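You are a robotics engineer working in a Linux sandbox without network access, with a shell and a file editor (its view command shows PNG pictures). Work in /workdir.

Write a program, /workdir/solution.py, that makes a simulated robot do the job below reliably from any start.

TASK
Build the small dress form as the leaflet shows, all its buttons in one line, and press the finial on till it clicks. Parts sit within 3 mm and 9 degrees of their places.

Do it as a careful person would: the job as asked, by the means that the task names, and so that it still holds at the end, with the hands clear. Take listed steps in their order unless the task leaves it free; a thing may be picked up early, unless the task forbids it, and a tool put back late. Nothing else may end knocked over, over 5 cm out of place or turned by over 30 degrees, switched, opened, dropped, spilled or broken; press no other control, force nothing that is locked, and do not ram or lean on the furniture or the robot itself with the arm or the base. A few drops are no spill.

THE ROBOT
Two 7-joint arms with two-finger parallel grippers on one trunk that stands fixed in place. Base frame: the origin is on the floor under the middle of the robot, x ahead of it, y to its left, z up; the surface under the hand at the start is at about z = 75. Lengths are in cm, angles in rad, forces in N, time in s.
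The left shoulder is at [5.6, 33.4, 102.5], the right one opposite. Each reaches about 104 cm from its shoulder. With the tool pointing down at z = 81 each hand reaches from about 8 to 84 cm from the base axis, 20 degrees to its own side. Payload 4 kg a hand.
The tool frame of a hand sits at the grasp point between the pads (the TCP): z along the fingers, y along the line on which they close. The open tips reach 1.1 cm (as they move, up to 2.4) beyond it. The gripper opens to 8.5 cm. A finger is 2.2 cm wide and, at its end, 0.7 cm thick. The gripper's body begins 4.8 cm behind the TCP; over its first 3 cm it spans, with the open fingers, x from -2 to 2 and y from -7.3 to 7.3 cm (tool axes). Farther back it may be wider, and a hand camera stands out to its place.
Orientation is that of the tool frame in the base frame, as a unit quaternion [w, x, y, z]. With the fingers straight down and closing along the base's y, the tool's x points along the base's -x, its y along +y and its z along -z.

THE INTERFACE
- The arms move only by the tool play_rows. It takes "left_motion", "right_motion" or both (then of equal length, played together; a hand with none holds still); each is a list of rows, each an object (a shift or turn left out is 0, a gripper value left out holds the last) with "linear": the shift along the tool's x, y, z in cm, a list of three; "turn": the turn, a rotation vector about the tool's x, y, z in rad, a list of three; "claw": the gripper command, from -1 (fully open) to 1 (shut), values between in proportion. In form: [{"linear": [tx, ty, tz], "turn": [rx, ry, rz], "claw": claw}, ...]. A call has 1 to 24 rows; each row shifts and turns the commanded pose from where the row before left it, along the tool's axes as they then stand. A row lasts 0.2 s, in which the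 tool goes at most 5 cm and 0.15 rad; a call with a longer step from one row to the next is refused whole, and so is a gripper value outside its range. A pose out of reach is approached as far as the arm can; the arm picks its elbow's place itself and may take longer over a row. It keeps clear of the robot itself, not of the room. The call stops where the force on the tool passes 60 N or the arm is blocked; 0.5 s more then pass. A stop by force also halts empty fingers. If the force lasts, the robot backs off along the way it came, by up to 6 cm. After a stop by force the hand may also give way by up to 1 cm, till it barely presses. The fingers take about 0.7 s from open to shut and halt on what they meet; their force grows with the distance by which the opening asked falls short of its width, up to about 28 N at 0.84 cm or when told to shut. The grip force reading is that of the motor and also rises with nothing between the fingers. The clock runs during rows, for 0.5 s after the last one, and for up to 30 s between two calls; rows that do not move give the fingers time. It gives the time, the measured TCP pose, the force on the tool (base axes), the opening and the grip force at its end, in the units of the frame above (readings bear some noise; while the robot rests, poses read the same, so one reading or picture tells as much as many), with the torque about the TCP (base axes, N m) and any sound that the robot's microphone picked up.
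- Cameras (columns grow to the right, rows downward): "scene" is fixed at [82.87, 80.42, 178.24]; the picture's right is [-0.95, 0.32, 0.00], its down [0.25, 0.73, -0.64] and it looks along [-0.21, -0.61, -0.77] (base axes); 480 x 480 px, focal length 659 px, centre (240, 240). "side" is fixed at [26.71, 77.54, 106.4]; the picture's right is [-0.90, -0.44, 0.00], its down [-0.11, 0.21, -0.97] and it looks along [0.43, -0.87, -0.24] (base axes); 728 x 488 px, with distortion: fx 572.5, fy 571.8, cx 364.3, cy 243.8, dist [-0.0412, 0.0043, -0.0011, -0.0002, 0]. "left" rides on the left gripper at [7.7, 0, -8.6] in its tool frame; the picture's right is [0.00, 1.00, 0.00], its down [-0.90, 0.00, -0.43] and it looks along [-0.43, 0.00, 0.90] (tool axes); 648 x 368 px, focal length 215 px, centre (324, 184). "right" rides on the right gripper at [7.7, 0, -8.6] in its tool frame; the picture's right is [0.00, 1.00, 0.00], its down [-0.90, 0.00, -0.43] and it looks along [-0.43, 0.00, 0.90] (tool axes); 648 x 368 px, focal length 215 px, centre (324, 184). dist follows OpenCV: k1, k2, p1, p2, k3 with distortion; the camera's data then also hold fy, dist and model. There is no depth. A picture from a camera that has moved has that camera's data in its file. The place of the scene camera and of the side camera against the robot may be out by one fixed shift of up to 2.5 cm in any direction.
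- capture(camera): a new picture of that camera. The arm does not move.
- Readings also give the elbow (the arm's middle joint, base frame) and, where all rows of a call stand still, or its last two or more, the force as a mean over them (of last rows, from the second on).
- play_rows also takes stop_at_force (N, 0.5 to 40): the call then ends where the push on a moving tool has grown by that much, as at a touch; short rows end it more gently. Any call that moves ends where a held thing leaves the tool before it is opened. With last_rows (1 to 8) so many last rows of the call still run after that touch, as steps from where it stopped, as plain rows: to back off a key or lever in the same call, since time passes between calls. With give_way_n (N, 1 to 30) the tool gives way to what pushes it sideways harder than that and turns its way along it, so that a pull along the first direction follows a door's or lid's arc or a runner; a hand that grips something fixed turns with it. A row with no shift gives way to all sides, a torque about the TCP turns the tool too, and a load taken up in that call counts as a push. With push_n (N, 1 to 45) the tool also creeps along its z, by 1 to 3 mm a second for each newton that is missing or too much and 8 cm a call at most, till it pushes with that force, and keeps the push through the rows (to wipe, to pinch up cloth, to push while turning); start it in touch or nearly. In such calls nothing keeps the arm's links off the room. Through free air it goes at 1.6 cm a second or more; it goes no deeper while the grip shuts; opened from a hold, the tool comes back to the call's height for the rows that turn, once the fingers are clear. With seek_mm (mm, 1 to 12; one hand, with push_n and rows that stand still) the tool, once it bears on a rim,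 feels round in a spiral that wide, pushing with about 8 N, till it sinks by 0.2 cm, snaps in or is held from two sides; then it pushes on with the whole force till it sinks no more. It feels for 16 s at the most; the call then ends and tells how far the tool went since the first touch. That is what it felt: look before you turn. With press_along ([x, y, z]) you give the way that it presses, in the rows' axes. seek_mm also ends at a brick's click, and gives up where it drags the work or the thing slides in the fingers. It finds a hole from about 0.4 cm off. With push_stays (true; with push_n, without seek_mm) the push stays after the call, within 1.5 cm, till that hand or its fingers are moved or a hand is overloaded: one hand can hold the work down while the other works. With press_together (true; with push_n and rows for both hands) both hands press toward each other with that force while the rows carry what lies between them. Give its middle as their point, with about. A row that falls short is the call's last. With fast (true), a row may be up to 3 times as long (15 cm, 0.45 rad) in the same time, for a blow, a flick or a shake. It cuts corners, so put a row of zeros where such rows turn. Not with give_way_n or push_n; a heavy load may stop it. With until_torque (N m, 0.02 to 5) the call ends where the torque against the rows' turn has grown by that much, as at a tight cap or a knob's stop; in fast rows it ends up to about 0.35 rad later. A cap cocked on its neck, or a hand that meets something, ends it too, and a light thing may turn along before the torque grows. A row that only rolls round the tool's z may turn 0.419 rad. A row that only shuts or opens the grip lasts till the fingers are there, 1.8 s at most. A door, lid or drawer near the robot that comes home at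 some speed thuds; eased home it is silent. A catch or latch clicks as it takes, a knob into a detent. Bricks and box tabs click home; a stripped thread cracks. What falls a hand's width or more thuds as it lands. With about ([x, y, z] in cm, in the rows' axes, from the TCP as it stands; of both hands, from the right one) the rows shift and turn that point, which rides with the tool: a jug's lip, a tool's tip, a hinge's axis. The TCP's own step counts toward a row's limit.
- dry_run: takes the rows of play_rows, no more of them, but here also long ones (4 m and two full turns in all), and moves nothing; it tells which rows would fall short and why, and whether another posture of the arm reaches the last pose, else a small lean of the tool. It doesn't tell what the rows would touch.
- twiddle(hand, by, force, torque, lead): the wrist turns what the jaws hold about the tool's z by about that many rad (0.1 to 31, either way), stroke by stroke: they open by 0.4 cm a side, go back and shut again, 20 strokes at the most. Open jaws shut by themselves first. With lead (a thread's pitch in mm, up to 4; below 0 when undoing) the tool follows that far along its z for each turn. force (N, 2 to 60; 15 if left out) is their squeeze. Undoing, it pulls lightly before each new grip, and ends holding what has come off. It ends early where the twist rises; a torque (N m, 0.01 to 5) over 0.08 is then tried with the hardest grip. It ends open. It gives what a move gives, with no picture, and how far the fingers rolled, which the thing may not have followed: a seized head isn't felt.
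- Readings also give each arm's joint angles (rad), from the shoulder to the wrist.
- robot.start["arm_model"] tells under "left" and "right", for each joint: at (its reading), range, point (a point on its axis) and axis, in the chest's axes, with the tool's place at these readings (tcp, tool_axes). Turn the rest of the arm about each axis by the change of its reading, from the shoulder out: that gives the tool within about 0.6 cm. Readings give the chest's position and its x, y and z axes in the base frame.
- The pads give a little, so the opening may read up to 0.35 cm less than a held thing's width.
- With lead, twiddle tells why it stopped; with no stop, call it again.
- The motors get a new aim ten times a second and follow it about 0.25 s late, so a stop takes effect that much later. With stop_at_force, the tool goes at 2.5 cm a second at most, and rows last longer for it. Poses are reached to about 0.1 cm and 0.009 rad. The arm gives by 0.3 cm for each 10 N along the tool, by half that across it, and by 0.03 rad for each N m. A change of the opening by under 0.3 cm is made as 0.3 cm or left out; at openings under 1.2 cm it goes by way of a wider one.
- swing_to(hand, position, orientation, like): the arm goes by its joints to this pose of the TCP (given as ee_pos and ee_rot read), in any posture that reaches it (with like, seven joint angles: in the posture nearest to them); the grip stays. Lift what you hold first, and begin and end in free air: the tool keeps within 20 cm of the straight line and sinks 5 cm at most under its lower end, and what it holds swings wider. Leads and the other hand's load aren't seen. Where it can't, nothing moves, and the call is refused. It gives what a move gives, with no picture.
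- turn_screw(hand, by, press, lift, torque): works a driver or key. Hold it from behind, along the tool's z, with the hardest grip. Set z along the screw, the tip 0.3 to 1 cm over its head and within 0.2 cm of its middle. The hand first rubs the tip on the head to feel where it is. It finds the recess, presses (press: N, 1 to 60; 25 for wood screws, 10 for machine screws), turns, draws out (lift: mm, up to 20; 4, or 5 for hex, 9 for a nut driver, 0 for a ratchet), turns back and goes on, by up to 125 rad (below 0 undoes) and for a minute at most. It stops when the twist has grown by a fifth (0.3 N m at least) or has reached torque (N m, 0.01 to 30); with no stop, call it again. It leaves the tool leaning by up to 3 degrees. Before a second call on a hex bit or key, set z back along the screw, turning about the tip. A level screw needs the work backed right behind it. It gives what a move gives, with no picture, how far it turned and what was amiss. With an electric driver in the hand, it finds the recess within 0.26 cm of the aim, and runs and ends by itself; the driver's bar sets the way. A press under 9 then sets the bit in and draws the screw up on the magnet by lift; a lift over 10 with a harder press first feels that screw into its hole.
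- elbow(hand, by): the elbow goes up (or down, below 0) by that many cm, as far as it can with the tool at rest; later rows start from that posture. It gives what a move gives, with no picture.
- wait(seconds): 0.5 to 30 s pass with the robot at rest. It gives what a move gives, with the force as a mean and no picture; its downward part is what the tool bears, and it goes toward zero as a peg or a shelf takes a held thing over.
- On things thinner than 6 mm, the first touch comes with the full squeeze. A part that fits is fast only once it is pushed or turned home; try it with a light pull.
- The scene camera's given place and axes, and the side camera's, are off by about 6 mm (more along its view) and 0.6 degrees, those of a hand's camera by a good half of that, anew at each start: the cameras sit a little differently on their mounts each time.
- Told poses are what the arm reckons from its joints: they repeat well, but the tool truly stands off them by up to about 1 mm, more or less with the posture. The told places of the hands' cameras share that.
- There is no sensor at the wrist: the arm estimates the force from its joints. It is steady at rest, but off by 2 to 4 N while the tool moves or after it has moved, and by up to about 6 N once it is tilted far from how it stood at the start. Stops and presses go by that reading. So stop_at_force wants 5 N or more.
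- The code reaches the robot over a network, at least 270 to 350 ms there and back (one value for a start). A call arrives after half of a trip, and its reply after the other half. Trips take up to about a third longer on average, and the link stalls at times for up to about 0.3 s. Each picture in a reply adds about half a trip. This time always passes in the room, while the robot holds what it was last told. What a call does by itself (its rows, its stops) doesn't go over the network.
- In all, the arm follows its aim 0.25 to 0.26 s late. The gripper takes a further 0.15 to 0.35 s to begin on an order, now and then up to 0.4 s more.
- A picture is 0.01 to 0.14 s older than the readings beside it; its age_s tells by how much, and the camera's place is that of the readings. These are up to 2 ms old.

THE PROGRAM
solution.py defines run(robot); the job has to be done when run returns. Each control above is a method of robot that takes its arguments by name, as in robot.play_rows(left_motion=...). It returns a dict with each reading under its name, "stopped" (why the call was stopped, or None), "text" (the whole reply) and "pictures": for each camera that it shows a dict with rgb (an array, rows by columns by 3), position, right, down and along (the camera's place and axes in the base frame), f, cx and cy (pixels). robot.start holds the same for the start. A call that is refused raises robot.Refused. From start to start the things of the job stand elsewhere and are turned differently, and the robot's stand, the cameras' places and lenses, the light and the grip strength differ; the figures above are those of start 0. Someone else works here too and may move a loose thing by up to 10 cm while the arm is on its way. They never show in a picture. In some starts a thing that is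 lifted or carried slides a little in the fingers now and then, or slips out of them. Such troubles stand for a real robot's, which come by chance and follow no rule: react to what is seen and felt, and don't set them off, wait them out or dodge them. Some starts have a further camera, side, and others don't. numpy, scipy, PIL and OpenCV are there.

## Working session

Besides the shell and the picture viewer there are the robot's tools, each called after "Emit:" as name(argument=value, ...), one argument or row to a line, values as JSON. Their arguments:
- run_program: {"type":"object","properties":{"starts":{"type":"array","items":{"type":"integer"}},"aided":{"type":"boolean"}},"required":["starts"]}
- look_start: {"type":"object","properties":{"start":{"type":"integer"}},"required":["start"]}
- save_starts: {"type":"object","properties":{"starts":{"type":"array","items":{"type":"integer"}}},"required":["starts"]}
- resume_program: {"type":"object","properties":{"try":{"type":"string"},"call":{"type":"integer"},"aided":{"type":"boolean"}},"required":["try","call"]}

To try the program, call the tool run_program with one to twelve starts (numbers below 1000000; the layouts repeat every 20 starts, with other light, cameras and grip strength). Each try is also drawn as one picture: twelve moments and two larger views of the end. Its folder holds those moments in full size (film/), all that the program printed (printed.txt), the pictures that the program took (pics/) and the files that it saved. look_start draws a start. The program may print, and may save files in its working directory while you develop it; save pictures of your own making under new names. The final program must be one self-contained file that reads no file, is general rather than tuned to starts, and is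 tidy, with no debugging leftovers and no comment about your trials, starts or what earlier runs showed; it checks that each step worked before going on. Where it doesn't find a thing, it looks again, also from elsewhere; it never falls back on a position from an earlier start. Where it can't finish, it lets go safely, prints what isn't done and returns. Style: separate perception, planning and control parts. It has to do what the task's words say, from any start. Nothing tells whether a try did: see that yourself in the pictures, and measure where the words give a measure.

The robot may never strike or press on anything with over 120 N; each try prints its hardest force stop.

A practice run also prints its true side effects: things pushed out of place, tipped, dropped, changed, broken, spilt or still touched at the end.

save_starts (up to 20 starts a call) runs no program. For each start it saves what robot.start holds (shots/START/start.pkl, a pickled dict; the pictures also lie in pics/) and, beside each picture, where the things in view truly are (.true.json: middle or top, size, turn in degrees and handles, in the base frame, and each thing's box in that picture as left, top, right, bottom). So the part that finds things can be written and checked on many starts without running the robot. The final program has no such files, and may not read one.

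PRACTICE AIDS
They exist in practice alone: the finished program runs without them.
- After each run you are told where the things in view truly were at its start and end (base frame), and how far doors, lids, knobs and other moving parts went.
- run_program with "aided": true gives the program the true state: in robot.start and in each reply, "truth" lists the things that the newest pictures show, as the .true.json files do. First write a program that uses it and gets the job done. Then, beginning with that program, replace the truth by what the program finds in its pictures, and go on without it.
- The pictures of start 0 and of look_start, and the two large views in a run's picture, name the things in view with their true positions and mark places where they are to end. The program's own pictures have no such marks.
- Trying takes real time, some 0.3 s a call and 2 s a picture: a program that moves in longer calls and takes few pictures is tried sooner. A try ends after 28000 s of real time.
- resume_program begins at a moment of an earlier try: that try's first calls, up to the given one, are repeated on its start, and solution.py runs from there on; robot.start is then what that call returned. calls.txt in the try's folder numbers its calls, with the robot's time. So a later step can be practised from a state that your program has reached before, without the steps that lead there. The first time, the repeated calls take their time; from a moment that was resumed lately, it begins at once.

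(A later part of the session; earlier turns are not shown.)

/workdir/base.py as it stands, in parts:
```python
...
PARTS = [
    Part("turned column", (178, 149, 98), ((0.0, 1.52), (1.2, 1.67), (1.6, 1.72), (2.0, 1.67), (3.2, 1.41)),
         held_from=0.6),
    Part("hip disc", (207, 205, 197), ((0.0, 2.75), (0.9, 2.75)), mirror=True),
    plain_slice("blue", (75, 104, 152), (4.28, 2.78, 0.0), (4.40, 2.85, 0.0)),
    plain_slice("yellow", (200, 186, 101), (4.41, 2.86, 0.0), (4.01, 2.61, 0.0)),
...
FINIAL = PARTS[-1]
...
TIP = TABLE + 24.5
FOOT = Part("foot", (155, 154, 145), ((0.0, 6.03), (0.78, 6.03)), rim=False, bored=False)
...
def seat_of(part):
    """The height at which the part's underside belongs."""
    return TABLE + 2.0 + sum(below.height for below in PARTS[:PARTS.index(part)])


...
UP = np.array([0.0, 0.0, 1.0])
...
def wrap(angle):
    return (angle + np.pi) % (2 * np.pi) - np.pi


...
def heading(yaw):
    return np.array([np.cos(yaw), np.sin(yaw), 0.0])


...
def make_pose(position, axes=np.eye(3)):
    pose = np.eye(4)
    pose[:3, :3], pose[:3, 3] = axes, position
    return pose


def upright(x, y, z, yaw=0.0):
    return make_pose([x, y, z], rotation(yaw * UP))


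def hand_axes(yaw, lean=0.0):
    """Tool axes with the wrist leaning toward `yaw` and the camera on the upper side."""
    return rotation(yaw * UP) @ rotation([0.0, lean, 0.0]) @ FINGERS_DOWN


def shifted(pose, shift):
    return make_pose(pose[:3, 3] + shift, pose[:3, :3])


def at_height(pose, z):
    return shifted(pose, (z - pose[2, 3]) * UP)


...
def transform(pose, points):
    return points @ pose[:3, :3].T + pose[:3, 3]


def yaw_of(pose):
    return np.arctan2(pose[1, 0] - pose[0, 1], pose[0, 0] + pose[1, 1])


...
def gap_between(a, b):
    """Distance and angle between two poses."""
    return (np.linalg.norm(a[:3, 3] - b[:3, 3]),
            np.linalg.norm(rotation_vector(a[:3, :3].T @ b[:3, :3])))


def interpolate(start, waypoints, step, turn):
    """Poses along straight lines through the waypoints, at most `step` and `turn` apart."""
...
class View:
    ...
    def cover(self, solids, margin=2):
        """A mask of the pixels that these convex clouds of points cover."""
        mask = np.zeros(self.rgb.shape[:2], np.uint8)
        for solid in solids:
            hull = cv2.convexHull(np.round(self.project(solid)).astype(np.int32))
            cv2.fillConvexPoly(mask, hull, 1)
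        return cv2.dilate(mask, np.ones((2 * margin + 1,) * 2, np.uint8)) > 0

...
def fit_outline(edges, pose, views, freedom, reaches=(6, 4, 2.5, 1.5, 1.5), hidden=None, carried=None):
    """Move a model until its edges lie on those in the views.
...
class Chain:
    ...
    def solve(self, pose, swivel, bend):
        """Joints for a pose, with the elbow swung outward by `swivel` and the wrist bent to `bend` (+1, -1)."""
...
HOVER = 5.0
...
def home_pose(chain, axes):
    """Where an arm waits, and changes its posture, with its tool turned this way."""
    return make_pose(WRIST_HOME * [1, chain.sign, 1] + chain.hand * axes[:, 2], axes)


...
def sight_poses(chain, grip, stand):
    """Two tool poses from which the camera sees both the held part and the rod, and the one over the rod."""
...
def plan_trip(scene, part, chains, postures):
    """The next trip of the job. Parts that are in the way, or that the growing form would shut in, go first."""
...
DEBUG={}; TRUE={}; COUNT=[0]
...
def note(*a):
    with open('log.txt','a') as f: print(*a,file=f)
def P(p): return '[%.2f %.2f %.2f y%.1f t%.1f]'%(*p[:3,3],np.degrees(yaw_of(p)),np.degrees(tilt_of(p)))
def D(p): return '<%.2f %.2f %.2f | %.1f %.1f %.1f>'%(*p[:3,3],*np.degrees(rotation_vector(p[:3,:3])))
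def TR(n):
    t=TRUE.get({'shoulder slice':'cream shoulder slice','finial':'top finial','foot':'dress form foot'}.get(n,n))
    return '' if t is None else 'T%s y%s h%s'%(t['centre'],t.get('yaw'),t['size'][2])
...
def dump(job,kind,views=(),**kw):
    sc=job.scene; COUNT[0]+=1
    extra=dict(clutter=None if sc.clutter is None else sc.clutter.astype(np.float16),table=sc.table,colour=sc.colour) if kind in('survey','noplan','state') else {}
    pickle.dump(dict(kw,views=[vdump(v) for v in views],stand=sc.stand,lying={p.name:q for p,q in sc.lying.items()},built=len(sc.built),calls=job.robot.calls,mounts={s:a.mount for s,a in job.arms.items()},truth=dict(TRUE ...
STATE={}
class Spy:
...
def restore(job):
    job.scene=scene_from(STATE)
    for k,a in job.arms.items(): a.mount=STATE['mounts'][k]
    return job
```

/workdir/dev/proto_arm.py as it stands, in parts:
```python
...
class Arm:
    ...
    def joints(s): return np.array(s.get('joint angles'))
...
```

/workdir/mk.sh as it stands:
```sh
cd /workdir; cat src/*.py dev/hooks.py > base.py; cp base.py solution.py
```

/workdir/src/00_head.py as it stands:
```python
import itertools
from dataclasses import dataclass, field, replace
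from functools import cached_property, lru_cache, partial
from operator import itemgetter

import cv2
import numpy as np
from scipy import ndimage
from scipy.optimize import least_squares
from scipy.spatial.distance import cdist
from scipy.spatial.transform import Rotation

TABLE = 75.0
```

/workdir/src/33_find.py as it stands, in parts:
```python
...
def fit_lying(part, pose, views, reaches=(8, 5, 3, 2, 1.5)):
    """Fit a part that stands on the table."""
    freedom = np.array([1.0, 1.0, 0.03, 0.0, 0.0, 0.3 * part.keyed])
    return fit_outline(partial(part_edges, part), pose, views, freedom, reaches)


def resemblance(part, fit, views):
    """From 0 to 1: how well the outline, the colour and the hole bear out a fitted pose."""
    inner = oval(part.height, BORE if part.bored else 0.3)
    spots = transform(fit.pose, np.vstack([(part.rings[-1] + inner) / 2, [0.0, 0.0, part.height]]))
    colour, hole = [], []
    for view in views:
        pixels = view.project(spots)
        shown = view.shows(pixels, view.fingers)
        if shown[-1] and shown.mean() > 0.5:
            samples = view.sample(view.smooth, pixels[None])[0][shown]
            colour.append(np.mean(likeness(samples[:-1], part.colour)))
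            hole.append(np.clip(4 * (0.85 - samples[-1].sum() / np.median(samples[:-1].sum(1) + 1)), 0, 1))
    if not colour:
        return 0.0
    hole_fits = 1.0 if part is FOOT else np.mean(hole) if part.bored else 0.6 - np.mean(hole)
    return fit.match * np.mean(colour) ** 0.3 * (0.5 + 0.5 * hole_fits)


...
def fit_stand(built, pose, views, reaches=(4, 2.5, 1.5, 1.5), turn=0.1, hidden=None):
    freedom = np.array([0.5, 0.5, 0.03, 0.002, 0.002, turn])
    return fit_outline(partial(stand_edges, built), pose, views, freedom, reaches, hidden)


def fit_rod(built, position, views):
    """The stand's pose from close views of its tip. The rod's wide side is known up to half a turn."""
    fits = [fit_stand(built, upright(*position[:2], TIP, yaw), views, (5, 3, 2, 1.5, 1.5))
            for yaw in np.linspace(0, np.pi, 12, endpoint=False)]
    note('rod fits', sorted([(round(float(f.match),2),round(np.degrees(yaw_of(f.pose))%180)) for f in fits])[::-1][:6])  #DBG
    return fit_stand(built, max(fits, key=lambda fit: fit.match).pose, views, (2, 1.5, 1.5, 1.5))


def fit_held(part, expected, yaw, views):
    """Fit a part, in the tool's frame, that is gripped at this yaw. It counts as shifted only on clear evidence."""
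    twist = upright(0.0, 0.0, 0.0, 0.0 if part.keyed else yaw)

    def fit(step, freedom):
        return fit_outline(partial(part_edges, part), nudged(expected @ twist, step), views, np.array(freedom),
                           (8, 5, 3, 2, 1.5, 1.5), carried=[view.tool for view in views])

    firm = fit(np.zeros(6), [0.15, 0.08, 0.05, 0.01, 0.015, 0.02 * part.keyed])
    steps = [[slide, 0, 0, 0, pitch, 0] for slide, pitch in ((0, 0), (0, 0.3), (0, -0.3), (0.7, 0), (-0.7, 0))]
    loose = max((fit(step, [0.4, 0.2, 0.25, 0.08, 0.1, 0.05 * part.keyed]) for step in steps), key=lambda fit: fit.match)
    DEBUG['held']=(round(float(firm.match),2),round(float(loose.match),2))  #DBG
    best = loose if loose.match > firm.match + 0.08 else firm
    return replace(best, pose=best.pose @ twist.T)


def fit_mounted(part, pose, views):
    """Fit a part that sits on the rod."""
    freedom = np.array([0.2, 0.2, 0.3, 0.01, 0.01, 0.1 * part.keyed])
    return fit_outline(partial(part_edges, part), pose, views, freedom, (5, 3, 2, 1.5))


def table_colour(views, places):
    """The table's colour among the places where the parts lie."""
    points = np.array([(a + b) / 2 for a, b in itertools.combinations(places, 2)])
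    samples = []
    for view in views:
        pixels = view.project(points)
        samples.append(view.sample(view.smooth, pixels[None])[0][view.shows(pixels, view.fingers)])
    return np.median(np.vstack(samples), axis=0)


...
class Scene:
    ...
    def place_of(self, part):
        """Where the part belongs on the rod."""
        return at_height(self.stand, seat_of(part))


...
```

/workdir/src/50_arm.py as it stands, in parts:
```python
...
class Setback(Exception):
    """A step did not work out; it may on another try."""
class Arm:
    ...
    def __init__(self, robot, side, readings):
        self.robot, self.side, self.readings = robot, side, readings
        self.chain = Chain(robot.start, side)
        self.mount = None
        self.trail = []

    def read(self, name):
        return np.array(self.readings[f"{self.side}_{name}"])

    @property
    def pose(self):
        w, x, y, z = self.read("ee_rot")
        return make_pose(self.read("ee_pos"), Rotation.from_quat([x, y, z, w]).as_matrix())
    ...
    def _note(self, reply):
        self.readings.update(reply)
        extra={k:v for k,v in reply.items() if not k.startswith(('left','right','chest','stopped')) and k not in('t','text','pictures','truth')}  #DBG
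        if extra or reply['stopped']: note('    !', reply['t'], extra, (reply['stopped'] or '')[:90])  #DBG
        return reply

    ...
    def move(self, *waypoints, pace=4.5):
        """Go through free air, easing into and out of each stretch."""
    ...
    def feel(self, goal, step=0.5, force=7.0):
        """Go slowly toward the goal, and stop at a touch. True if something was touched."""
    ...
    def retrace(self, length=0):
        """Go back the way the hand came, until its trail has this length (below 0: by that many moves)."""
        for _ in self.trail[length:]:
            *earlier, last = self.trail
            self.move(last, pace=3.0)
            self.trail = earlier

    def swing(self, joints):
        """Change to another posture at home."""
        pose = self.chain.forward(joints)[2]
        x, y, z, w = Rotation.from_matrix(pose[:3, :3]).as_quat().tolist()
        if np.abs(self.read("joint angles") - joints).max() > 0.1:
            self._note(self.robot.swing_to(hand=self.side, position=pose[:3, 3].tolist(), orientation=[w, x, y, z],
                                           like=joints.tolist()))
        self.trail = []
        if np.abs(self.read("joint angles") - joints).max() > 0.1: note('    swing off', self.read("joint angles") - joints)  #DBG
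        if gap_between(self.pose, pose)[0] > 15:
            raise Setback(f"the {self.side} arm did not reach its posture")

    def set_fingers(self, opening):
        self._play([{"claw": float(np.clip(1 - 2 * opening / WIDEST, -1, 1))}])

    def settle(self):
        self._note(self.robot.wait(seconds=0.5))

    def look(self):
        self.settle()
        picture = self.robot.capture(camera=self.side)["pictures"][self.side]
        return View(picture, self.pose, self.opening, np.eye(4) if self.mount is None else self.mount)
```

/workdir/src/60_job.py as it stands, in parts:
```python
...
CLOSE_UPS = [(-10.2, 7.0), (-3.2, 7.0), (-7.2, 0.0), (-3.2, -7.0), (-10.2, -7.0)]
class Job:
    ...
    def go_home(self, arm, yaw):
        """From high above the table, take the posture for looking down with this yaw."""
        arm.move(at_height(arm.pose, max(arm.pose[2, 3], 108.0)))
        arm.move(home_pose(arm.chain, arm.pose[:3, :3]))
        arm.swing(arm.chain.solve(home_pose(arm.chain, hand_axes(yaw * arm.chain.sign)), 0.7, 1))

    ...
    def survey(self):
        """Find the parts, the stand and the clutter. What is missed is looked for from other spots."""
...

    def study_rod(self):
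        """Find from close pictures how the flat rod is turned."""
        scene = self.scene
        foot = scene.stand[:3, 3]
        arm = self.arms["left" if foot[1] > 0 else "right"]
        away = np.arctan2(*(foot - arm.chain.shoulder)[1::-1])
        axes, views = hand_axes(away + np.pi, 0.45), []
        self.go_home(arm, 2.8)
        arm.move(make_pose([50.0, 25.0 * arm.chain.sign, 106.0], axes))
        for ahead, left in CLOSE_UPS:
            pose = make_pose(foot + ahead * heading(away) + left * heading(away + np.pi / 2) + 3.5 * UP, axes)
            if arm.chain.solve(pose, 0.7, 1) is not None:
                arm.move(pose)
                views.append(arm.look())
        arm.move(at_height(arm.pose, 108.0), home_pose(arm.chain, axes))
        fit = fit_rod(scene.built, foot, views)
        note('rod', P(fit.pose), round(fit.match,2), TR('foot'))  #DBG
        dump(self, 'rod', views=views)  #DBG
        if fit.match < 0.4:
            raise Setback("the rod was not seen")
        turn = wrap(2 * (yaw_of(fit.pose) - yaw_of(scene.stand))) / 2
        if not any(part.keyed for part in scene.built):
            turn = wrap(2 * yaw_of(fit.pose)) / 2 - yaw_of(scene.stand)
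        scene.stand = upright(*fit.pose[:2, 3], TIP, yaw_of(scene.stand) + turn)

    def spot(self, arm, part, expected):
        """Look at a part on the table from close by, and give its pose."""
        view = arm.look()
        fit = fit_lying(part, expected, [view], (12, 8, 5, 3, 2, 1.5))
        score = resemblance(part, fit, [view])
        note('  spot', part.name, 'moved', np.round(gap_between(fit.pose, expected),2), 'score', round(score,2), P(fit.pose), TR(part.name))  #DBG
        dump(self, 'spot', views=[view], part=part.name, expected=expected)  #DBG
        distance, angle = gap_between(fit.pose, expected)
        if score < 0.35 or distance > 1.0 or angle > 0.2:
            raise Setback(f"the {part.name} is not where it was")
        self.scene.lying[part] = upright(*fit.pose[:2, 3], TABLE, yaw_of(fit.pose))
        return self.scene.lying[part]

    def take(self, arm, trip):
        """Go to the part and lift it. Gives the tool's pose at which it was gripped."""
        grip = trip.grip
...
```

```bash
cd /workdir && python - <<'EOF'
p='src/33_find.py'; s=open(p).read()
s=s.replace("best = loose if loose.match > firm.match + 0.08 else firm","best = loose if loose.match > firm.match + 1.2 / np.sqrt(firm.count + 1) else firm")
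s=s.replace("def resemblance(part, fit, views):","def resemblance(part, fit, views, mounted=False):").replace("hole_fits = 1.0 if part is FOOT else","hole_fits = 1.0 if mounted or part is FOOT else")
a=s.index("def fit_mounted("); b=s.index("def table_colour(")
s=s[:a]+'''def is_mounted(part, place, views):
    """Whether the views show the part at its place on the rod."""
    freedom = np.array([0.2, 0.2, 0.1, 0.01, 0.01, 0.1 * part.keyed])
    fit = fit_outline(partial(part_edges, part), place, views, freedom, (5, 3, 2, 1.5))
    note('  mounted', D(np.linalg.inv(place) @ fit.pose), round(fit.match,2), round(resemblance(part, fit, views, True),2), TR(part.name), TR('foot'))  #DBG
    return resemblance(part, fit, views, mounted=True) > 0.45 and gap_between(fit.pose, place)[0] < 0.5


'''+s[b:]
open(p,'w').write(s)

p='src/50_arm.py'; s=open(p).read()
s=s.replace("        self.trail = []\n\n    def read","        self.trail = []\n        self.heard = \"\"\n\n    def read")
s=s.replace("        self.readings.update(reply)\n","        self.readings.update(reply)\n        self.heard += reply.get(\"heard\") or \"\"\n")
s=s.replace('''            *earlier, last = self.trail
            self.move(last, pace=3.0)
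            self.trail = earlier
''','''            *earlier, last = self.trail
            with suppress(Setback):
                self.move(last, pace=3.0)
            self.trail = earlier
''')
s=s.replace('''        if np.abs(self.read("joint angles") - joints).max() > 0.1:
            self._note(self.robot.swing_to(hand=self.side, position=pose[:3, 3].tolist(), orientation=[w, x, y, z],
                                           like=joints.tolist()))
        self.trail = []
''','''        self.trail = []
        if np.abs(self.read("joint angles") - joints).max() > 0.1:
            try:
                self._note(self.robot.swing_to(hand=self.side, position=pose[:3, 3].tolist(),
                                               orientation=[w, x, y, z], like=joints.tolist()))
            except self.robot.Refused as refusal:
                raise Setback(f"the {self.side} arm cannot change its posture: {refusal}") from refusal
''')
s=s.replace('''    def settle(self):''','''    def holds(self, grip):
        return -1.2 < self.opening - grip.width < 0.4

    def settle(self):''')
s=s.replace("[:90])","[:150].replace('the force on the tool changed by as much as was asked; the commanded pose now lies on the row','touch')[:110])")
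open(p,'w').write(s)
p='src/00_head.py'; s=open(p).read()
s=s.replace("import itertools\n","import itertools\nfrom contextlib import suppress\n"); open(p,'w').write(s)

p='src/60_job.py'; s=open(p).read()
s=s[:s.index("    def study_rod(")]+'''    def study_rod(self):
        """Find from close pictures how the flat rod is turned, and whether a missing part sits on it."""
        scene = self.scene
        foot = scene.stand[:3, 3]
        arm = self.arms["left" if foot[1] > 0 else "right"]
        away = np.arctan2(*(foot - arm.chain.shoulder)[1::-1])
        axes, views = hand_axes(away + np.pi, 0.45), []
        self.go_home(arm, 2.8)
        arm.move(make_pose([50.0, 25.0 * arm.chain.sign, 106.0], axes))
        for ahead, left in CLOSE_UPS:
            pose = make_pose(foot + ahead * heading(away) + left * heading(away + np.pi / 2) + 3.5 * UP, axes)
            if arm.chain.solve(pose, 0.7, 1) is not None:
                arm.move(pose)
                views.append(arm.look())
        arm.move(at_height(arm.pose, 108.0), home_pose(arm.chain, axes))
        fit = fit_rod(scene.built, foot, views)
        note('rod', P(fit.pose), round(fit.match,2), TR('foot'))  #DBG
        dump(self, 'rod', views=views)  #DBG
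        if fit.match < 0.4:
            raise Setback("the rod was not seen")
        turn = wrap(2 * (yaw_of(fit.pose) - yaw_of(scene.stand))) / 2
        if abs(turn) < 0.07 and any(part.keyed for part in scene.built):
            turn = 0.0
        scene.stand = upright(*fit.pose[:2, 3], TIP, yaw_of(scene.stand) + turn)
        part = PARTS[len(scene.built)]
        if part not in scene.lying and is_mounted(part, scene.place_of(part), views):
            scene.built.append(part)

    def spot(self, arm, part, expected):
        """Look at a part on the table from close by, and give its pose."""
        view = arm.look()
        fit = fit_lying(part, expected, [view], (12, 8, 5, 3, 2, 1.5))
        score = resemblance(part, fit, [view])
        note('  spot', part.name, 'moved', np.round(gap_between(fit.pose, expected),2), 'score', round(score,2), round(fit.match,2), P(fit.pose), TR(part.name))  #DBG
        dump(self, 'spot', views=[view], part=part.name, expected=expected)  #DBG
        distance, angle = gap_between(fit.pose, expected)
        if score < 0.3 or distance > 1.0 or angle > 0.2:
            raise Setback(f"the {part.name} is not where it should be")
        self.scene.lying[part] = upright(*fit.pose[:2, 3], TABLE, yaw_of(fit.pose))
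        return self.scene.lying[part]

    def descend(self, arm, tool):
        """Bring the empty hand straight down to this pose."""
        arm.move(shifted(tool, HOVER * UP))
        if arm.feel(tool) and arm.pose[2, 3] > tool[2, 3] + 0.3:
            note('  blocked at', round(arm.pose[2,3]-tool[2,3],2), arm.read('ft_force'))  #DBG
            raise Setback("something is in the way of the fingers")

    def nudge(self, arm, trip):
        """Slide a part along the table with the fingertips."""
        self.descend(arm, trip.grip.tool(trip.source))
        arm.feel(trip.grip.tool(trip.goal), step=0.3)
        arm.move(shifted(arm.pose, 0.1 * (trip.source - trip.goal)[:3, 3]))
        arm.move(shifted(arm.pose, HOVER * UP))
        self.scene.lying[trip.grip.part] = trip.goal

    def pick_up(self, arm, grip, tool):
        self.descend(arm, tool)
        arm.set_fingers(grip.width - 1.6)
        note('  grip', round(grip.width,2), arm.opening, arm.read('grasp_force'), arm.read('ft_force'))  #DBG
        if not arm.holds(grip):
            arm.set_fingers(grip.opening)
            raise Setback(f"the fingers missed the {grip.part.name}")
        arm.retrace(-1)

    def set_down(self, arm, grip, tool):
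        """Lower the held part to the table, let go of it and rise again."""
        mark = len(arm.trail)
        if not arm.feel(shifted(tool, 1.0 * UP)) or arm.pose[2, 3] > tool[2, 3] + 1.2:
            arm.feel(shifted(tool, -0.15 * UP), step=0.2)
        note('  down', np.round((arm.pose - tool)[:3,3],2), arm.read('ft_force'), arm.opening)  #DBG
        arm.set_fingers(grip.opening)
        arm.retrace(mark)

    def aim(self, arm, grip):
        """Look at the rod and the held part from two spots. Gives the part's pose in the tool's frame."""
        part, scene, views = grip.part, self.scene, []
        for pose in sight_poses(arm.chain, grip, scene.stand)[:2]:
            arm.move(pose)
            views.append(arm.look())
        expected = np.linalg.inv(grip.tool(np.eye(4)))
        held = fit_held(part, expected, grip.yaw, views)
        hidden = [view.fingers | view.cover([transform(view.tool @ held.pose, part.points)], 3) for view in views]
        rod = fit_stand(scene.built, scene.stand, views, (6, 4, 2.5, 1.5, 1.5), 0.0, hidden)
        note('  held', D(np.linalg.inv(expected) @ held.pose), DEBUG['held'], held.count, P(arm.pose @ held.pose), TR(part.name))  #DBG
        note('  stand', P(rod.pose), round(rod.match,2), rod.count, TR('foot'))  #DBG
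        dump(self, 'aim', views=views, part=part.name, grip=(grip.yaw, grip.lean))  #DBG
        slide, tip = gap_between(held.pose, expected)
        if not arm.holds(grip) or slide > 0.8 or tip > 0.22:
            raise Setback(f"the {part.name} has shifted in the fingers")
        if rod.match < 0.4:
            raise Setback("the rod is not where it should be")
        scene.stand = upright(*rod.pose[:2, 3], TIP, yaw_of(scene.stand))
        return held

    def lower(self, arm, grip, held):
        """Run the held part down the rod. False if it sticks on the way."""
        seat = seat_of(grip.part)

        def height():
            return (arm.pose @ held)[2, 3]

        over = at_height(self.scene.stand, TIP + 1.0) @ np.linalg.inv(held)
        arm.move(over, pace=2.0)
        arm.settle()
        arm.feel(shifted(interpolate(arm.pose, [over], 1.0, 1.0)[0], (arm.pose - over)[:3, 3] / 2 - 0.5 * UP))
        for level, step, force in ((TIP - 2.2, 0.2, 7), (seat + 0.8, 0.5, 12), (seat - 0.25, 0.2, 7)):
            level, before = max(level, seat - 0.25), np.inf
            while level + 0.5 < height() < before - 0.1 and arm.holds(grip):
                before = height()
                arm.feel(shifted(arm.pose, (level - before) * UP), step, force)
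                note('    at', round(height() - seat,2), arm.read('ft_force'), arm.opening)  #DBG
            if height() > level + 0.6:
                break
        return height() < seat + (0.7 if grip.part is FINIAL else 0.35) or not arm.holds(grip)

    def press(self, arm):
        """Press the held finial down, harder each time, until it is heard to go home."""
        for force in (12, 18, 25, 32, 40):
            if not clicked(arm):
                arm.feel(shifted(arm.pose, -(0.5 + 0.025 * force) * UP), 0.1, force)
                note('  press', force, arm.pose[:3,3], arm.read('ft_force'), arm.opening, arm.heard)  #DBG
        return clicked(arm)

    def thread(self, arm, grip):
        """Put the held part on the rod. True if it is then seen to sit there."""
        part, scene, mark = grip.part, self.scene, len(arm.trail)
        arm.heard = ""
        for _ in range(3):
            held = self.aim(arm, grip)
            if held.match > 0.5 and self.lower(arm, grip, held.pose):
                break
            note('  RETRY')  #DBG
            arm.retrace(mark)
        else:
            raise Setback(f"the {part.name} does not go onto the rod")
        fast = part is not FINIAL or self.press(arm)
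        arm.set_fingers(grip.opening)
        _, behind, over = sight_poses(arm.chain, grip, scene.stand)
        arm.trail[mark + 1:] = [at_height(arm.pose, over[2, 3])]
        arm.retrace(-1)
        arm.move(shifted(behind, 4.0 * UP))
        view = arm.look()
        dump(self, 'mounted', views=[view], part=part.name)  #DBG
        return is_mounted(part, scene.place_of(part), [view]) and fast

    def carry(self, arm, trip):
        """Take a part to the rod or to another spot on the table. After a setback it is put back."""
        grip, part, scene = trip.grip, trip.grip.part, self.scene
        tool = grip.tool(self.spot(arm, part, trip.source))
        self.pick_up(arm, grip, tool)
        mark = len(arm.trail)
        try:
            arm.move(*trip.carry)
            if not arm.holds(grip):
                raise Setback(f"the {part.name} has slipped out")
            if trip.goal[2, 3] < TABLE + 1.0:
                self.set_down(arm, grip, grip.tool(trip.goal))
                self.spot(arm, part, trip.goal)
            elif self.thread(arm, grip):
                del scene.lying[part]
                scene.built.append(part)
            else:
                raise Setback(f"the {part.name} is not seen on the rod")
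        except Setback:
            arm.retrace(mark)
            if arm.holds(grip):
                self.set_down(arm, grip, tool)
            raise

    def make(self, trip):
        """Carry out a trip. After a setback the arm goes home the way it came."""
        arm = self.arms[trip.side]
        dump(self, 'state')  #DBG
        note(self.robot_time(), 'call', self.robot.calls, 'd', COUNT[0], trip.grip.part.name, type(trip.grip).__name__, trip.side, 'lean', trip.grip.lean, 'yaw', round(trip.grip.yaw,2), 'to', P(trip.goal))  #DBG
        try:
            arm.swing(trip.posture)
            arm.set_fingers(trip.grip.opening)
            arm.move(*trip.inward)
            (self.nudge if isinstance(trip.grip, Nudge) else self.carry)(arm, trip)
            arm.move(*trip.outward)
        except Setback:
            arm.retrace()
            raise

    def robot_time(self): return self.arms['left'].readings['t']  #DBG

    def build(self):
        scene, setbacks, surveyed = self.scene, 0, False
        surveyed = bool(STATE)  #DBG
        chains = {side: arm.chain for side, arm in self.arms.items()}
        for arm in self.arms.values():
            if STATE: break  #DBG
            self.go_home(arm, 0.3)
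        for part in PARTS:
            setbacks = 0
            for _ in range(10):
                if part in scene.built or setbacks > 2:
                    break
                try:
                    if not surveyed:
                        self.survey()
                        surveyed = True
                        continue
                    postures = {side: arm.read("joint angles") for side, arm in self.arms.items()}
                    trip = part in scene.lying and plan_trip(scene, part, chains, postures)
                    if not trip:
                        dump(self, 'noplan')  #DBG
                        raise Setback(f"no way was found to take the {part.name}")
                    self.make(trip)
                except Setback as setback:
                    print(setback)
                    note('SETBACK', self.robot_time(), setback)  #DBG
                    setbacks, surveyed = setbacks + 1, False
            if part not in scene.built:
                print("Not done:", part.name)
                return


def clicked(arm):
    return "snap" in arm.heard or "click" in arm.heard


def run(robot):
    robot = Spy(robot)  #DBG
    if STATE: return restore(Job(robot)).build()  #DBG
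    Job(robot).build()
'''
open(p,'w').write(s)
EOF
sh mk.sh; python -c "import base"
```

```text
(no output)
```

Emit:
run_program(
  starts=[1,2,4,6],
  aided=true,
)

```text
start 1: the program ran to its end; ended at 2372 s after 1046 calls; force stops 0; side effects: none; picture: runs/013_start1/film.png
truly, at the start (base frame, cm): dress form foot middle [67.1, 6.2, 87.2], turned 5.0 degrees; turned column middle [56.5, 8.6, 76.6], turned -54.0 degrees; hip disc middle [46.6, 3.7, 75.4], turned -174.0 degrees; blue slice middle [59.8, 34.5, 75.8], turned -44.0 degrees; yellow slice middle [54.0, -14.2, 75.8], turned -69.0 degrees; green slice middle [47.5, 20.4, 75.8], turned 84.0 degrees; pink slice middle [76.3, 31.4, 75.8], turned 22.0 degrees; purple slice middle [54.7, -2.6, 75.8], turned 177.0 degrees; orange slice middle [71.3, 20.6, 75.8], turned -100.0 degrees; teal slice middle [74.5, -31.5, 75.8], turned 161.0 degrees; red slice middle [48.2, 37.4, 75.8], turned -25.0 degrees; cream shoulder slice middle [61.0, 22.1, 76.0], turned -64.0 degrees; neck piece middle [76.9, 7.6, 75.7], turned -65.0 degrees; neck ring middle [67.9, -5.0, 75.4], turned -131.0 degrees; top finial middle [51.5, -37.3, 76.3], turned -11.0 degrees
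truly, at the end (base frame, cm): dress form foot middle [67.2, 6.2, 87.2], turned 5.0 degrees; turned column middle [67.3, 6.2, 78.6], turned -26.0 degrees; hip disc middle [67.3, 6.2, 80.6], turned -174.0 degrees; blue slice middle [67.2, 6.2, 81.9], turned 5.0 degrees; yellow slice middle [67.2, 6.2, 83.5], turned 5.0 degrees; green slice middle [67.2, 6.2, 85.1], turned 5.0 degrees; pink slice middle [67.2, 6.2, 86.7], turned 5.0 degrees; purple slice middle [67.2, 5.9, 88.2], turned 7.0 degrees; orange slice middle [67.3, 5.6, 89.8], turned 6.0 degrees; teal slice middle [67.3, 5.6, 91.4], turned 6.0 degrees; red slice middle [67.2, 6.0, 93.0], turned 6.0 degrees; cream shoulder slice middle [67.2, 6.2, 94.9], turned 5.0 degrees; neck piece middle [67.2, 6.2, 96.6], turned -66.0 degrees; neck ring middle [67.2, 6.2, 97.8], turned -131.0 degrees; top finial middle [67.2, 6.2, 99.8], turned 19.0 degrees; book middle [77.4, -45.1, 78.9], turned -88.0 degrees
the blue slice is not where it should be
no way was found to take the teal slice
the fingers missed the teal slice
the neck ring is not seen on the rod

start 2: the program ran to its end; ended at 2064 s after 936 calls; force stops 0; side effects: none; picture: runs/013_start2/film.png
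truly, at the start (base frame, cm): dress form foot middle [55.8, 2.0, 87.2], turned -177.0 degrees; turned column middle [62.9, 13.0, 76.6], turned -156.0 degrees; hip disc middle [42.0, 3.3, 75.4], turned -138.0 degrees; blue slice middle [59.6, 38.7, 75.8], turned -106.0 degrees; yellow slice middle [47.3, -17.3, 75.8], turned -149.0 degrees; green slice middle [49.5, 23.5, 75.8], turned 126.0 degrees; pink slice middle [70.6, 34.2, 75.8], turned -53.0 degrees; purple slice middle [42.6, -6.5, 75.8], turned -174.0 degrees; orange slice middle [60.9, 28.2, 75.8], turned -169.0 degrees; teal slice middle [70.7, 7.9, 75.8], turned -109.0 degrees; red slice middle [45.1, 35.9, 75.8], turned -132.0 degrees; cream shoulder slice middle [49.3, 12.6, 76.0], turned -173.0 degrees; neck piece middle [70.8, 25.0, 75.7], turned 47.0 degrees; neck ring middle [58.4, -32.9, 75.4], turned 61.0 degrees; top finial middle [52.9, -9.4, 76.3], turned -45.0 degrees; book middle [72.3, -15.7, 78.9], turned -96.0 degrees
truly, at the end (base frame, cm): dress form foot middle [55.8, 2.0, 87.2], turned -175.0 degrees; turned column middle [55.8, 1.9, 78.6], turned 177.0 degrees; hip disc middle [55.8, 2.0, 80.6], turned -137.0 degrees; blue slice middle [55.8, 2.0, 81.9], turned 8.0 degrees; yellow slice middle [55.8, 2.0, 83.5], turned 7.0 degrees; green slice middle [55.8, 2.0, 85.1], turned 8.0 degrees; pink slice middle [55.8, 2.0, 86.7], turned 7.0 degrees; purple slice middle [55.8, 1.7, 88.2], turned 8.0 degrees; orange slice middle [55.9, 1.4, 89.8], turned 7.0 degrees; teal slice middle [55.9, 1.4, 91.4], turned 7.0 degrees; red slice middle [55.9, 1.8, 93.0], turned 7.0 degrees; cream shoulder slice middle [55.8, 2.0, 94.9], turned 7.0 degrees; neck piece middle [55.8, 2.0, 96.6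], turned 49.0 degrees; neck ring middle [55.8, 2.0, 97.8], turned 61.0 degrees; top finial middle [55.8, 2.0, 99.8], turned -46.0 degrees
the blue slice does not go onto the rod
the yellow slice has slipped out

start 4: the program ran to its end; ended at 1492 s after 699 calls; force stops 0; side effects: none; picture: runs/013_start4/film.png
truly, at the start (base frame, cm): dress form foot middle [71.7, -7.2, 87.2], turned 40.0 degrees; turned column middle [48.4, -1.4, 76.6], turned -47.0 degrees; hip disc middle [62.5, -21.5, 75.4], turned 107.0 degrees; blue slice middle [60.0, 26.8, 75.8], turned -85.0 degrees; yellow slice middle [57.4, -46.9, 75.8], turned -27.0 degrees; green slice middle [49.6, 10.4, 75.8], turned -74.0 degrees; pink slice middle [76.3, 26.3, 75.8], turned -57.0 degrees; purple slice middle [49.6, -11.2, 75.8], turned 111.0 degrees; orange slice middle [68.9, 10.7, 75.8], turned -34.0 degrees; teal slice middle [51.3, -36.2, 75.8], turned 143.0 degrees; red slice middle [50.0, 27.4, 75.8], turned 27.0 degrees; cream shoulder slice middle [57.9, 7.0, 76.0], turned -80.0 degrees; neck piece middle [77.7, 8.9, 75.7], turned 9.0 degrees; neck ring middle [71.9, -36.9, 75.4], turned -109.0 degrees; top finial middle [57.9, -14.9, 76.3], turned 102.0 degrees
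truly, at the end (base frame, cm): dress form foot middle [71.8, -7.2, 87.2], turned 40.0 degrees; turned column middle [71.8, -7.2, 78.6], turned -47.0 degrees; hip disc middle [71.7, -7.2, 80.6], turned 107.0 degrees; blue slice middle [71.8, -7.2, 81.9], turned 40.0 degrees; yellow slice middle [71.8, -7.2, 83.5], turned 40.0 degrees; green slice middle [71.8, -7.3, 85.1], turned 40.0 degrees; pink slice middle [71.8, -7.2, 86.7], turned 40.0 degrees; purple slice middle [72.0, -7.4, 88.2], turned 41.0 degrees; orange slice middle [72.2, -7.7, 89.8], turned 40.0 degrees; teal slice middle [72.2, -7.6, 91.4], turned 40.0 degrees; red slice middle [71.9, -7.4, 93.0], turned 40.0 degrees; cream shoulder slice middle [71.8, -7.2, 94.9], turned 40.0 degrees; neck piece middle [71.7, -7.2, 96.6], turned 12.0 degrees; neck ring middle [71.7, -7.2, 97.8], turned -168.0 degrees; top finial middle [71.8, -7.2, 99.8], turned 101.0 degrees

start 6: the program ran to its end; ended at 2099 s after 920 calls; force stops 0; side effects: none; picture: runs/013_start6/film.png
truly, at the start (base frame, cm): dress form foot middle [71.8, -9.6, 87.2], turned -89.0 degrees; turned column middle [60.8, -4.9, 76.6], turned -19.0 degrees; hip disc middle [69.1, 2.3, 75.4], turned 61.0 degrees; blue slice middle [65.8, 28.5, 75.8], turned -89.0 degrees; yellow slice middle [75.5, -38.6, 75.8], turned -6.0 degrees; green slice middle [57.2, 9.2, 75.8], turned -85.0 degrees; pink slice middle [75.8, 28.3, 75.8], turned 50.0 degrees; purple slice middle [65.4, -34.6, 75.8], turned 69.0 degrees; orange slice middle [80.9, 4.1, 75.8], turned -158.0 degrees; teal slice middle [64.2, -23.3, 75.8], turned 43.0 degrees; red slice middle [54.3, 24.1, 75.8], turned 174.0 degrees; cream shoulder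 slice middle [70.4, 12.7, 76.0], turned 124.0 degrees; neck piece middle [83.6, 11.3, 75.7], turned 93.0 degrees; neck ring middle [54.0, -30.4, 75.4], turned -35.0 degrees; top finial middle [54.1, -38.6, 76.3], turned 73.0 degrees
truly, at the end (base frame, cm): dress form foot middle [71.8, -9.6, 87.2], turned -89.0 degrees; turned column middle [71.9, -9.7, 78.6], turned -18.0 degrees; hip disc middle [71.9, -9.6, 80.6], turned 89.0 degrees; blue slice middle [71.8, -9.6, 81.9], turned -89.0 degrees; yellow slice middle [71.8, -9.6, 83.5], turned -88.0 degrees; green slice middle [71.9, -9.6, 85.1], turned -89.0 degrees; pink slice middle [71.9, -9.6, 86.7], turned -88.0 degrees; purple slice middle [71.6, -9.6, 88.2], turned -89.0 degrees; orange slice middle [71.3, -9.6, 89.8], turned -87.0 degrees; teal slice middle [71.3, -9.6, 91.4], turned -88.0 degrees; red slice middle [71.6, -9.6, 93.0], turned -89.0 degrees; cream shoulder slice middle [71.8, -9.6, 94.9], turned -89.0 degrees; neck piece middle [71.9, -9.6, 96.6], turned 92.0 degrees; neck ring middle [71.9, -9.6, 97.8], turned -36.0 degrees; top finial middle [71.8, -9.6, 99.8], turned 73.0 degrees
the turned column is not seen on the rod
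the yellow slice is not where it should be
the yellow slice has slipped out
```

```bash
cd /workdir; cat > sum.sh <<'EOF'
for d in /workdir/runs/$1*; do echo "== ${d##*/}"; grep -E "SETBACK|RETRY|press|blocked|heard|short|swing off|Nudge|sureness|survey|^rod \[|  ! " $d/log.txt | grep -v "hand): touch" | cut -c1-${2:-170}; done
EOF
sh sum.sh 013
```

```text
== 013_start1
survey 108.4 missing []
rod [67.09 6.22 99.49 y5.4 t0.1] 0.91 T[67.1, 6.2, 87.2] y5.0 h24.5
SETBACK 364.3 the blue slice is not where it should be
survey 460.5 missing []
rod [67.12 6.21 99.49 y5.4 t0.1] 0.88 T[67.1, 6.2, 87.2] y5.0 h24.5
    short right 0.45 0.0 [ 0.23  0.94 -1.13  1.57 -1.14 -1.28  1.33]
SETBACK 1170.9 no way was found to take the teal slice
survey 1301.6 missing []
rod [67.15 6.23 99.49 y5.4 t0.1] 0.75 T[67.2, 6.2, 87.2] y5.0 h24.5
SETBACK 1376.6 the fingers missed the teal slice
survey 1474.9 missing []
rod [67.14 6.23 99.51 y5.4 t0.1] 0.75 T[67.2, 6.2, 87.2] y5.0 h24.5
    swing off [ 0.06 -0.03  0.1  -0.   -0.03 -0.01  0.04]
SETBACK 2048.5 the neck ring is not seen on the rod
survey 2252.1 missing ['neck ring']
rod [67.17 6.20 99.49 y2.8 t0.1] 0.7 T[67.2, 6.2, 87.2] y5.0 h24.5
  press 12 [ 65.85   6.05 101.2 ] [ 1.4  1.1 10.7] 2.38 
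    ! 2358.9 {'heard': 'snap'} 
  press 18 [ 65.8    6.08 101.08] [-2.4  3.7 21.3] 2.38 snap
    short left 1.63 0.025 [ 0.08  0.84 -1.09  1.77 -1.19 -1.33  1.14]
== 013_start2
survey 103.8 missing []
rod [55.81 1.99 99.53 y8.5 t0.1] 0.87 T[55.8, 2.0, 87.2] y-177.0 h24.5
  RETRY
  RETRY
  RETRY
SETBACK 487.1 the blue slice does not go onto the rod
survey 580.5 missing []
rod [55.80 1.97 99.54 y7.3 t0.1] 0.88 T[55.8, 2.0, 87.2] y-177.0 h24.5
    swing off [ 0.01  0.04 -0.05  0.    0.1  -0.04 -0.08]
  RETRY
  RETRY
    ! 781.0 {} stopped in row 5 (right hand): the held thing left the tool; the commanded pose is now the measured one
SETBACK 808.2 the yellow slice has slipped out
survey 901.9 missing []
rod [55.78 1.99 99.52 y7.5 t0.0] 0.84 T[55.8, 2.1, 87.2] y-176.0 h24.5
    swing off [ 0.09 -0.01  0.1  -0.   -0.01  0.    0.01]
    swing off [-0.1   0.   -0.11  0.    0.01 -0.01 -0.01]
    swing off [-0.    0.05 -0.06 -0.    0.11 -0.04 -0.07]
    short left 0.46 0.012 [ 0.14  1.09 -0.69  1.86 -0.86 -1.21  0.71]
    swing off [ 0.    0.04 -0.06  0.    0.1  -0.04 -0.07]
    swing off [-0.11 -0.12  0.14 -0.   -0.15  0.2  -0.01]
    ! 2051.3 {'heard': 'snap'} 
  press 12 [ 54.62   1.9  101.09] [-2.   0.4  9. ] 2.35 snap
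    short left 0.64 0.009 [-1.77 -0.52 -2.53  1.88 -1.88 -0.58  1.07]
== 013_start4
  sureness shoulder slice 1.9
survey 89.2 missing []
rod [71.72 -7.18 99.52 y40.4 t0.1] 0.89 T[71.7, -7.2, 87.2] y40.0 h24.5
    swing off [-0.08 -0.08  0.1   0.   -0.15 -0.11  0.09]
    swing off [-0.09 -0.1   0.12 -0.   -0.21 -0.13  0.13]
    swing off [-0.26 -0.29  0.36 -0.01 -0.51 -0.43  0.26]
  press 12 [ 70.57  -6.86 100.57] [-4.5  3.  14. ] 2.37 
  press 18 [ 70.6   -6.86 100.31] [-6.3  3.4 21.3] 2.37 
    ! 1480.2 {'heard': 'snap'} 
  press 25 [ 70.58  -6.83 100.2 ] [-8.3  5.6 31.3] 2.37 snap
    short left 2.34 0.051 [ 0.06  1.01 -1.21  1.56 -1.04 -1.01  1.54]
== 013_start6
survey 100.1 missing []
rod [71.84 -9.55 99.51 y91.1 t0.2] 0.9 T[71.8, -9.6, 87.2] y-89.0 h24.5
SETBACK 232.3 the turned column is not seen on the rod
survey 434.1 missing ['turned column']
rod [71.85 -9.55 99.52 y91.6 t0.2] 0.87 T[71.8, -9.6, 87.2] y-89.0 h24.5
628.7 call 282 d 17 yellow slice Nudge right lean 0.25 yaw 3.67 to [72.85 -39.74 74.99 y-6.0 t0.0]
SETBACK 685.2 the yellow slice is not where it should be
survey 788.8 missing []
rod [71.86 -9.53 99.51 y91.5 t0.2] 0.85 T[71.8, -9.6, 87.2] y-89.0 h24.5
    ! 851.2 {} stopped in row 3 (right hand): the held thing left the tool; the commanded pose is now the measured one
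    short right 1.41 0.002 [-0.2   1.15 -0.36  0.74  0.35  1.29 -1.03]
SETBACK 874.3 the yellow slice has slipped out
survey 973.1 missing []
rod [71.86 -9.57 99.51 y90.4 t0.2] 0.86 T[71.8, -9.6, 87.2] y-89.0 h24.5
    short left 0.49 0.007 [ 0.13  1.08 -0.37  0.65  2.44 -1.2  -1.7 ]
    short left 0.64 0.004 [ 0.23  1.27 -0.65  1.15  2.37 -0.45 -1.29]
  press 12 [ 70.86  -9.04 101.16] [ 1.1  0.9 15.5] 2.38 
    ! 2087.2 {'heard': 'snap'} 
  press 18 [ 70.86  -9.06 100.84] [ 0.8  2.9 20.6] 2.38 snap
    short left 1.72 0.031 [ 0.06  0.94 -1.1   1.52 -1.12 -0.75  1.64]
```

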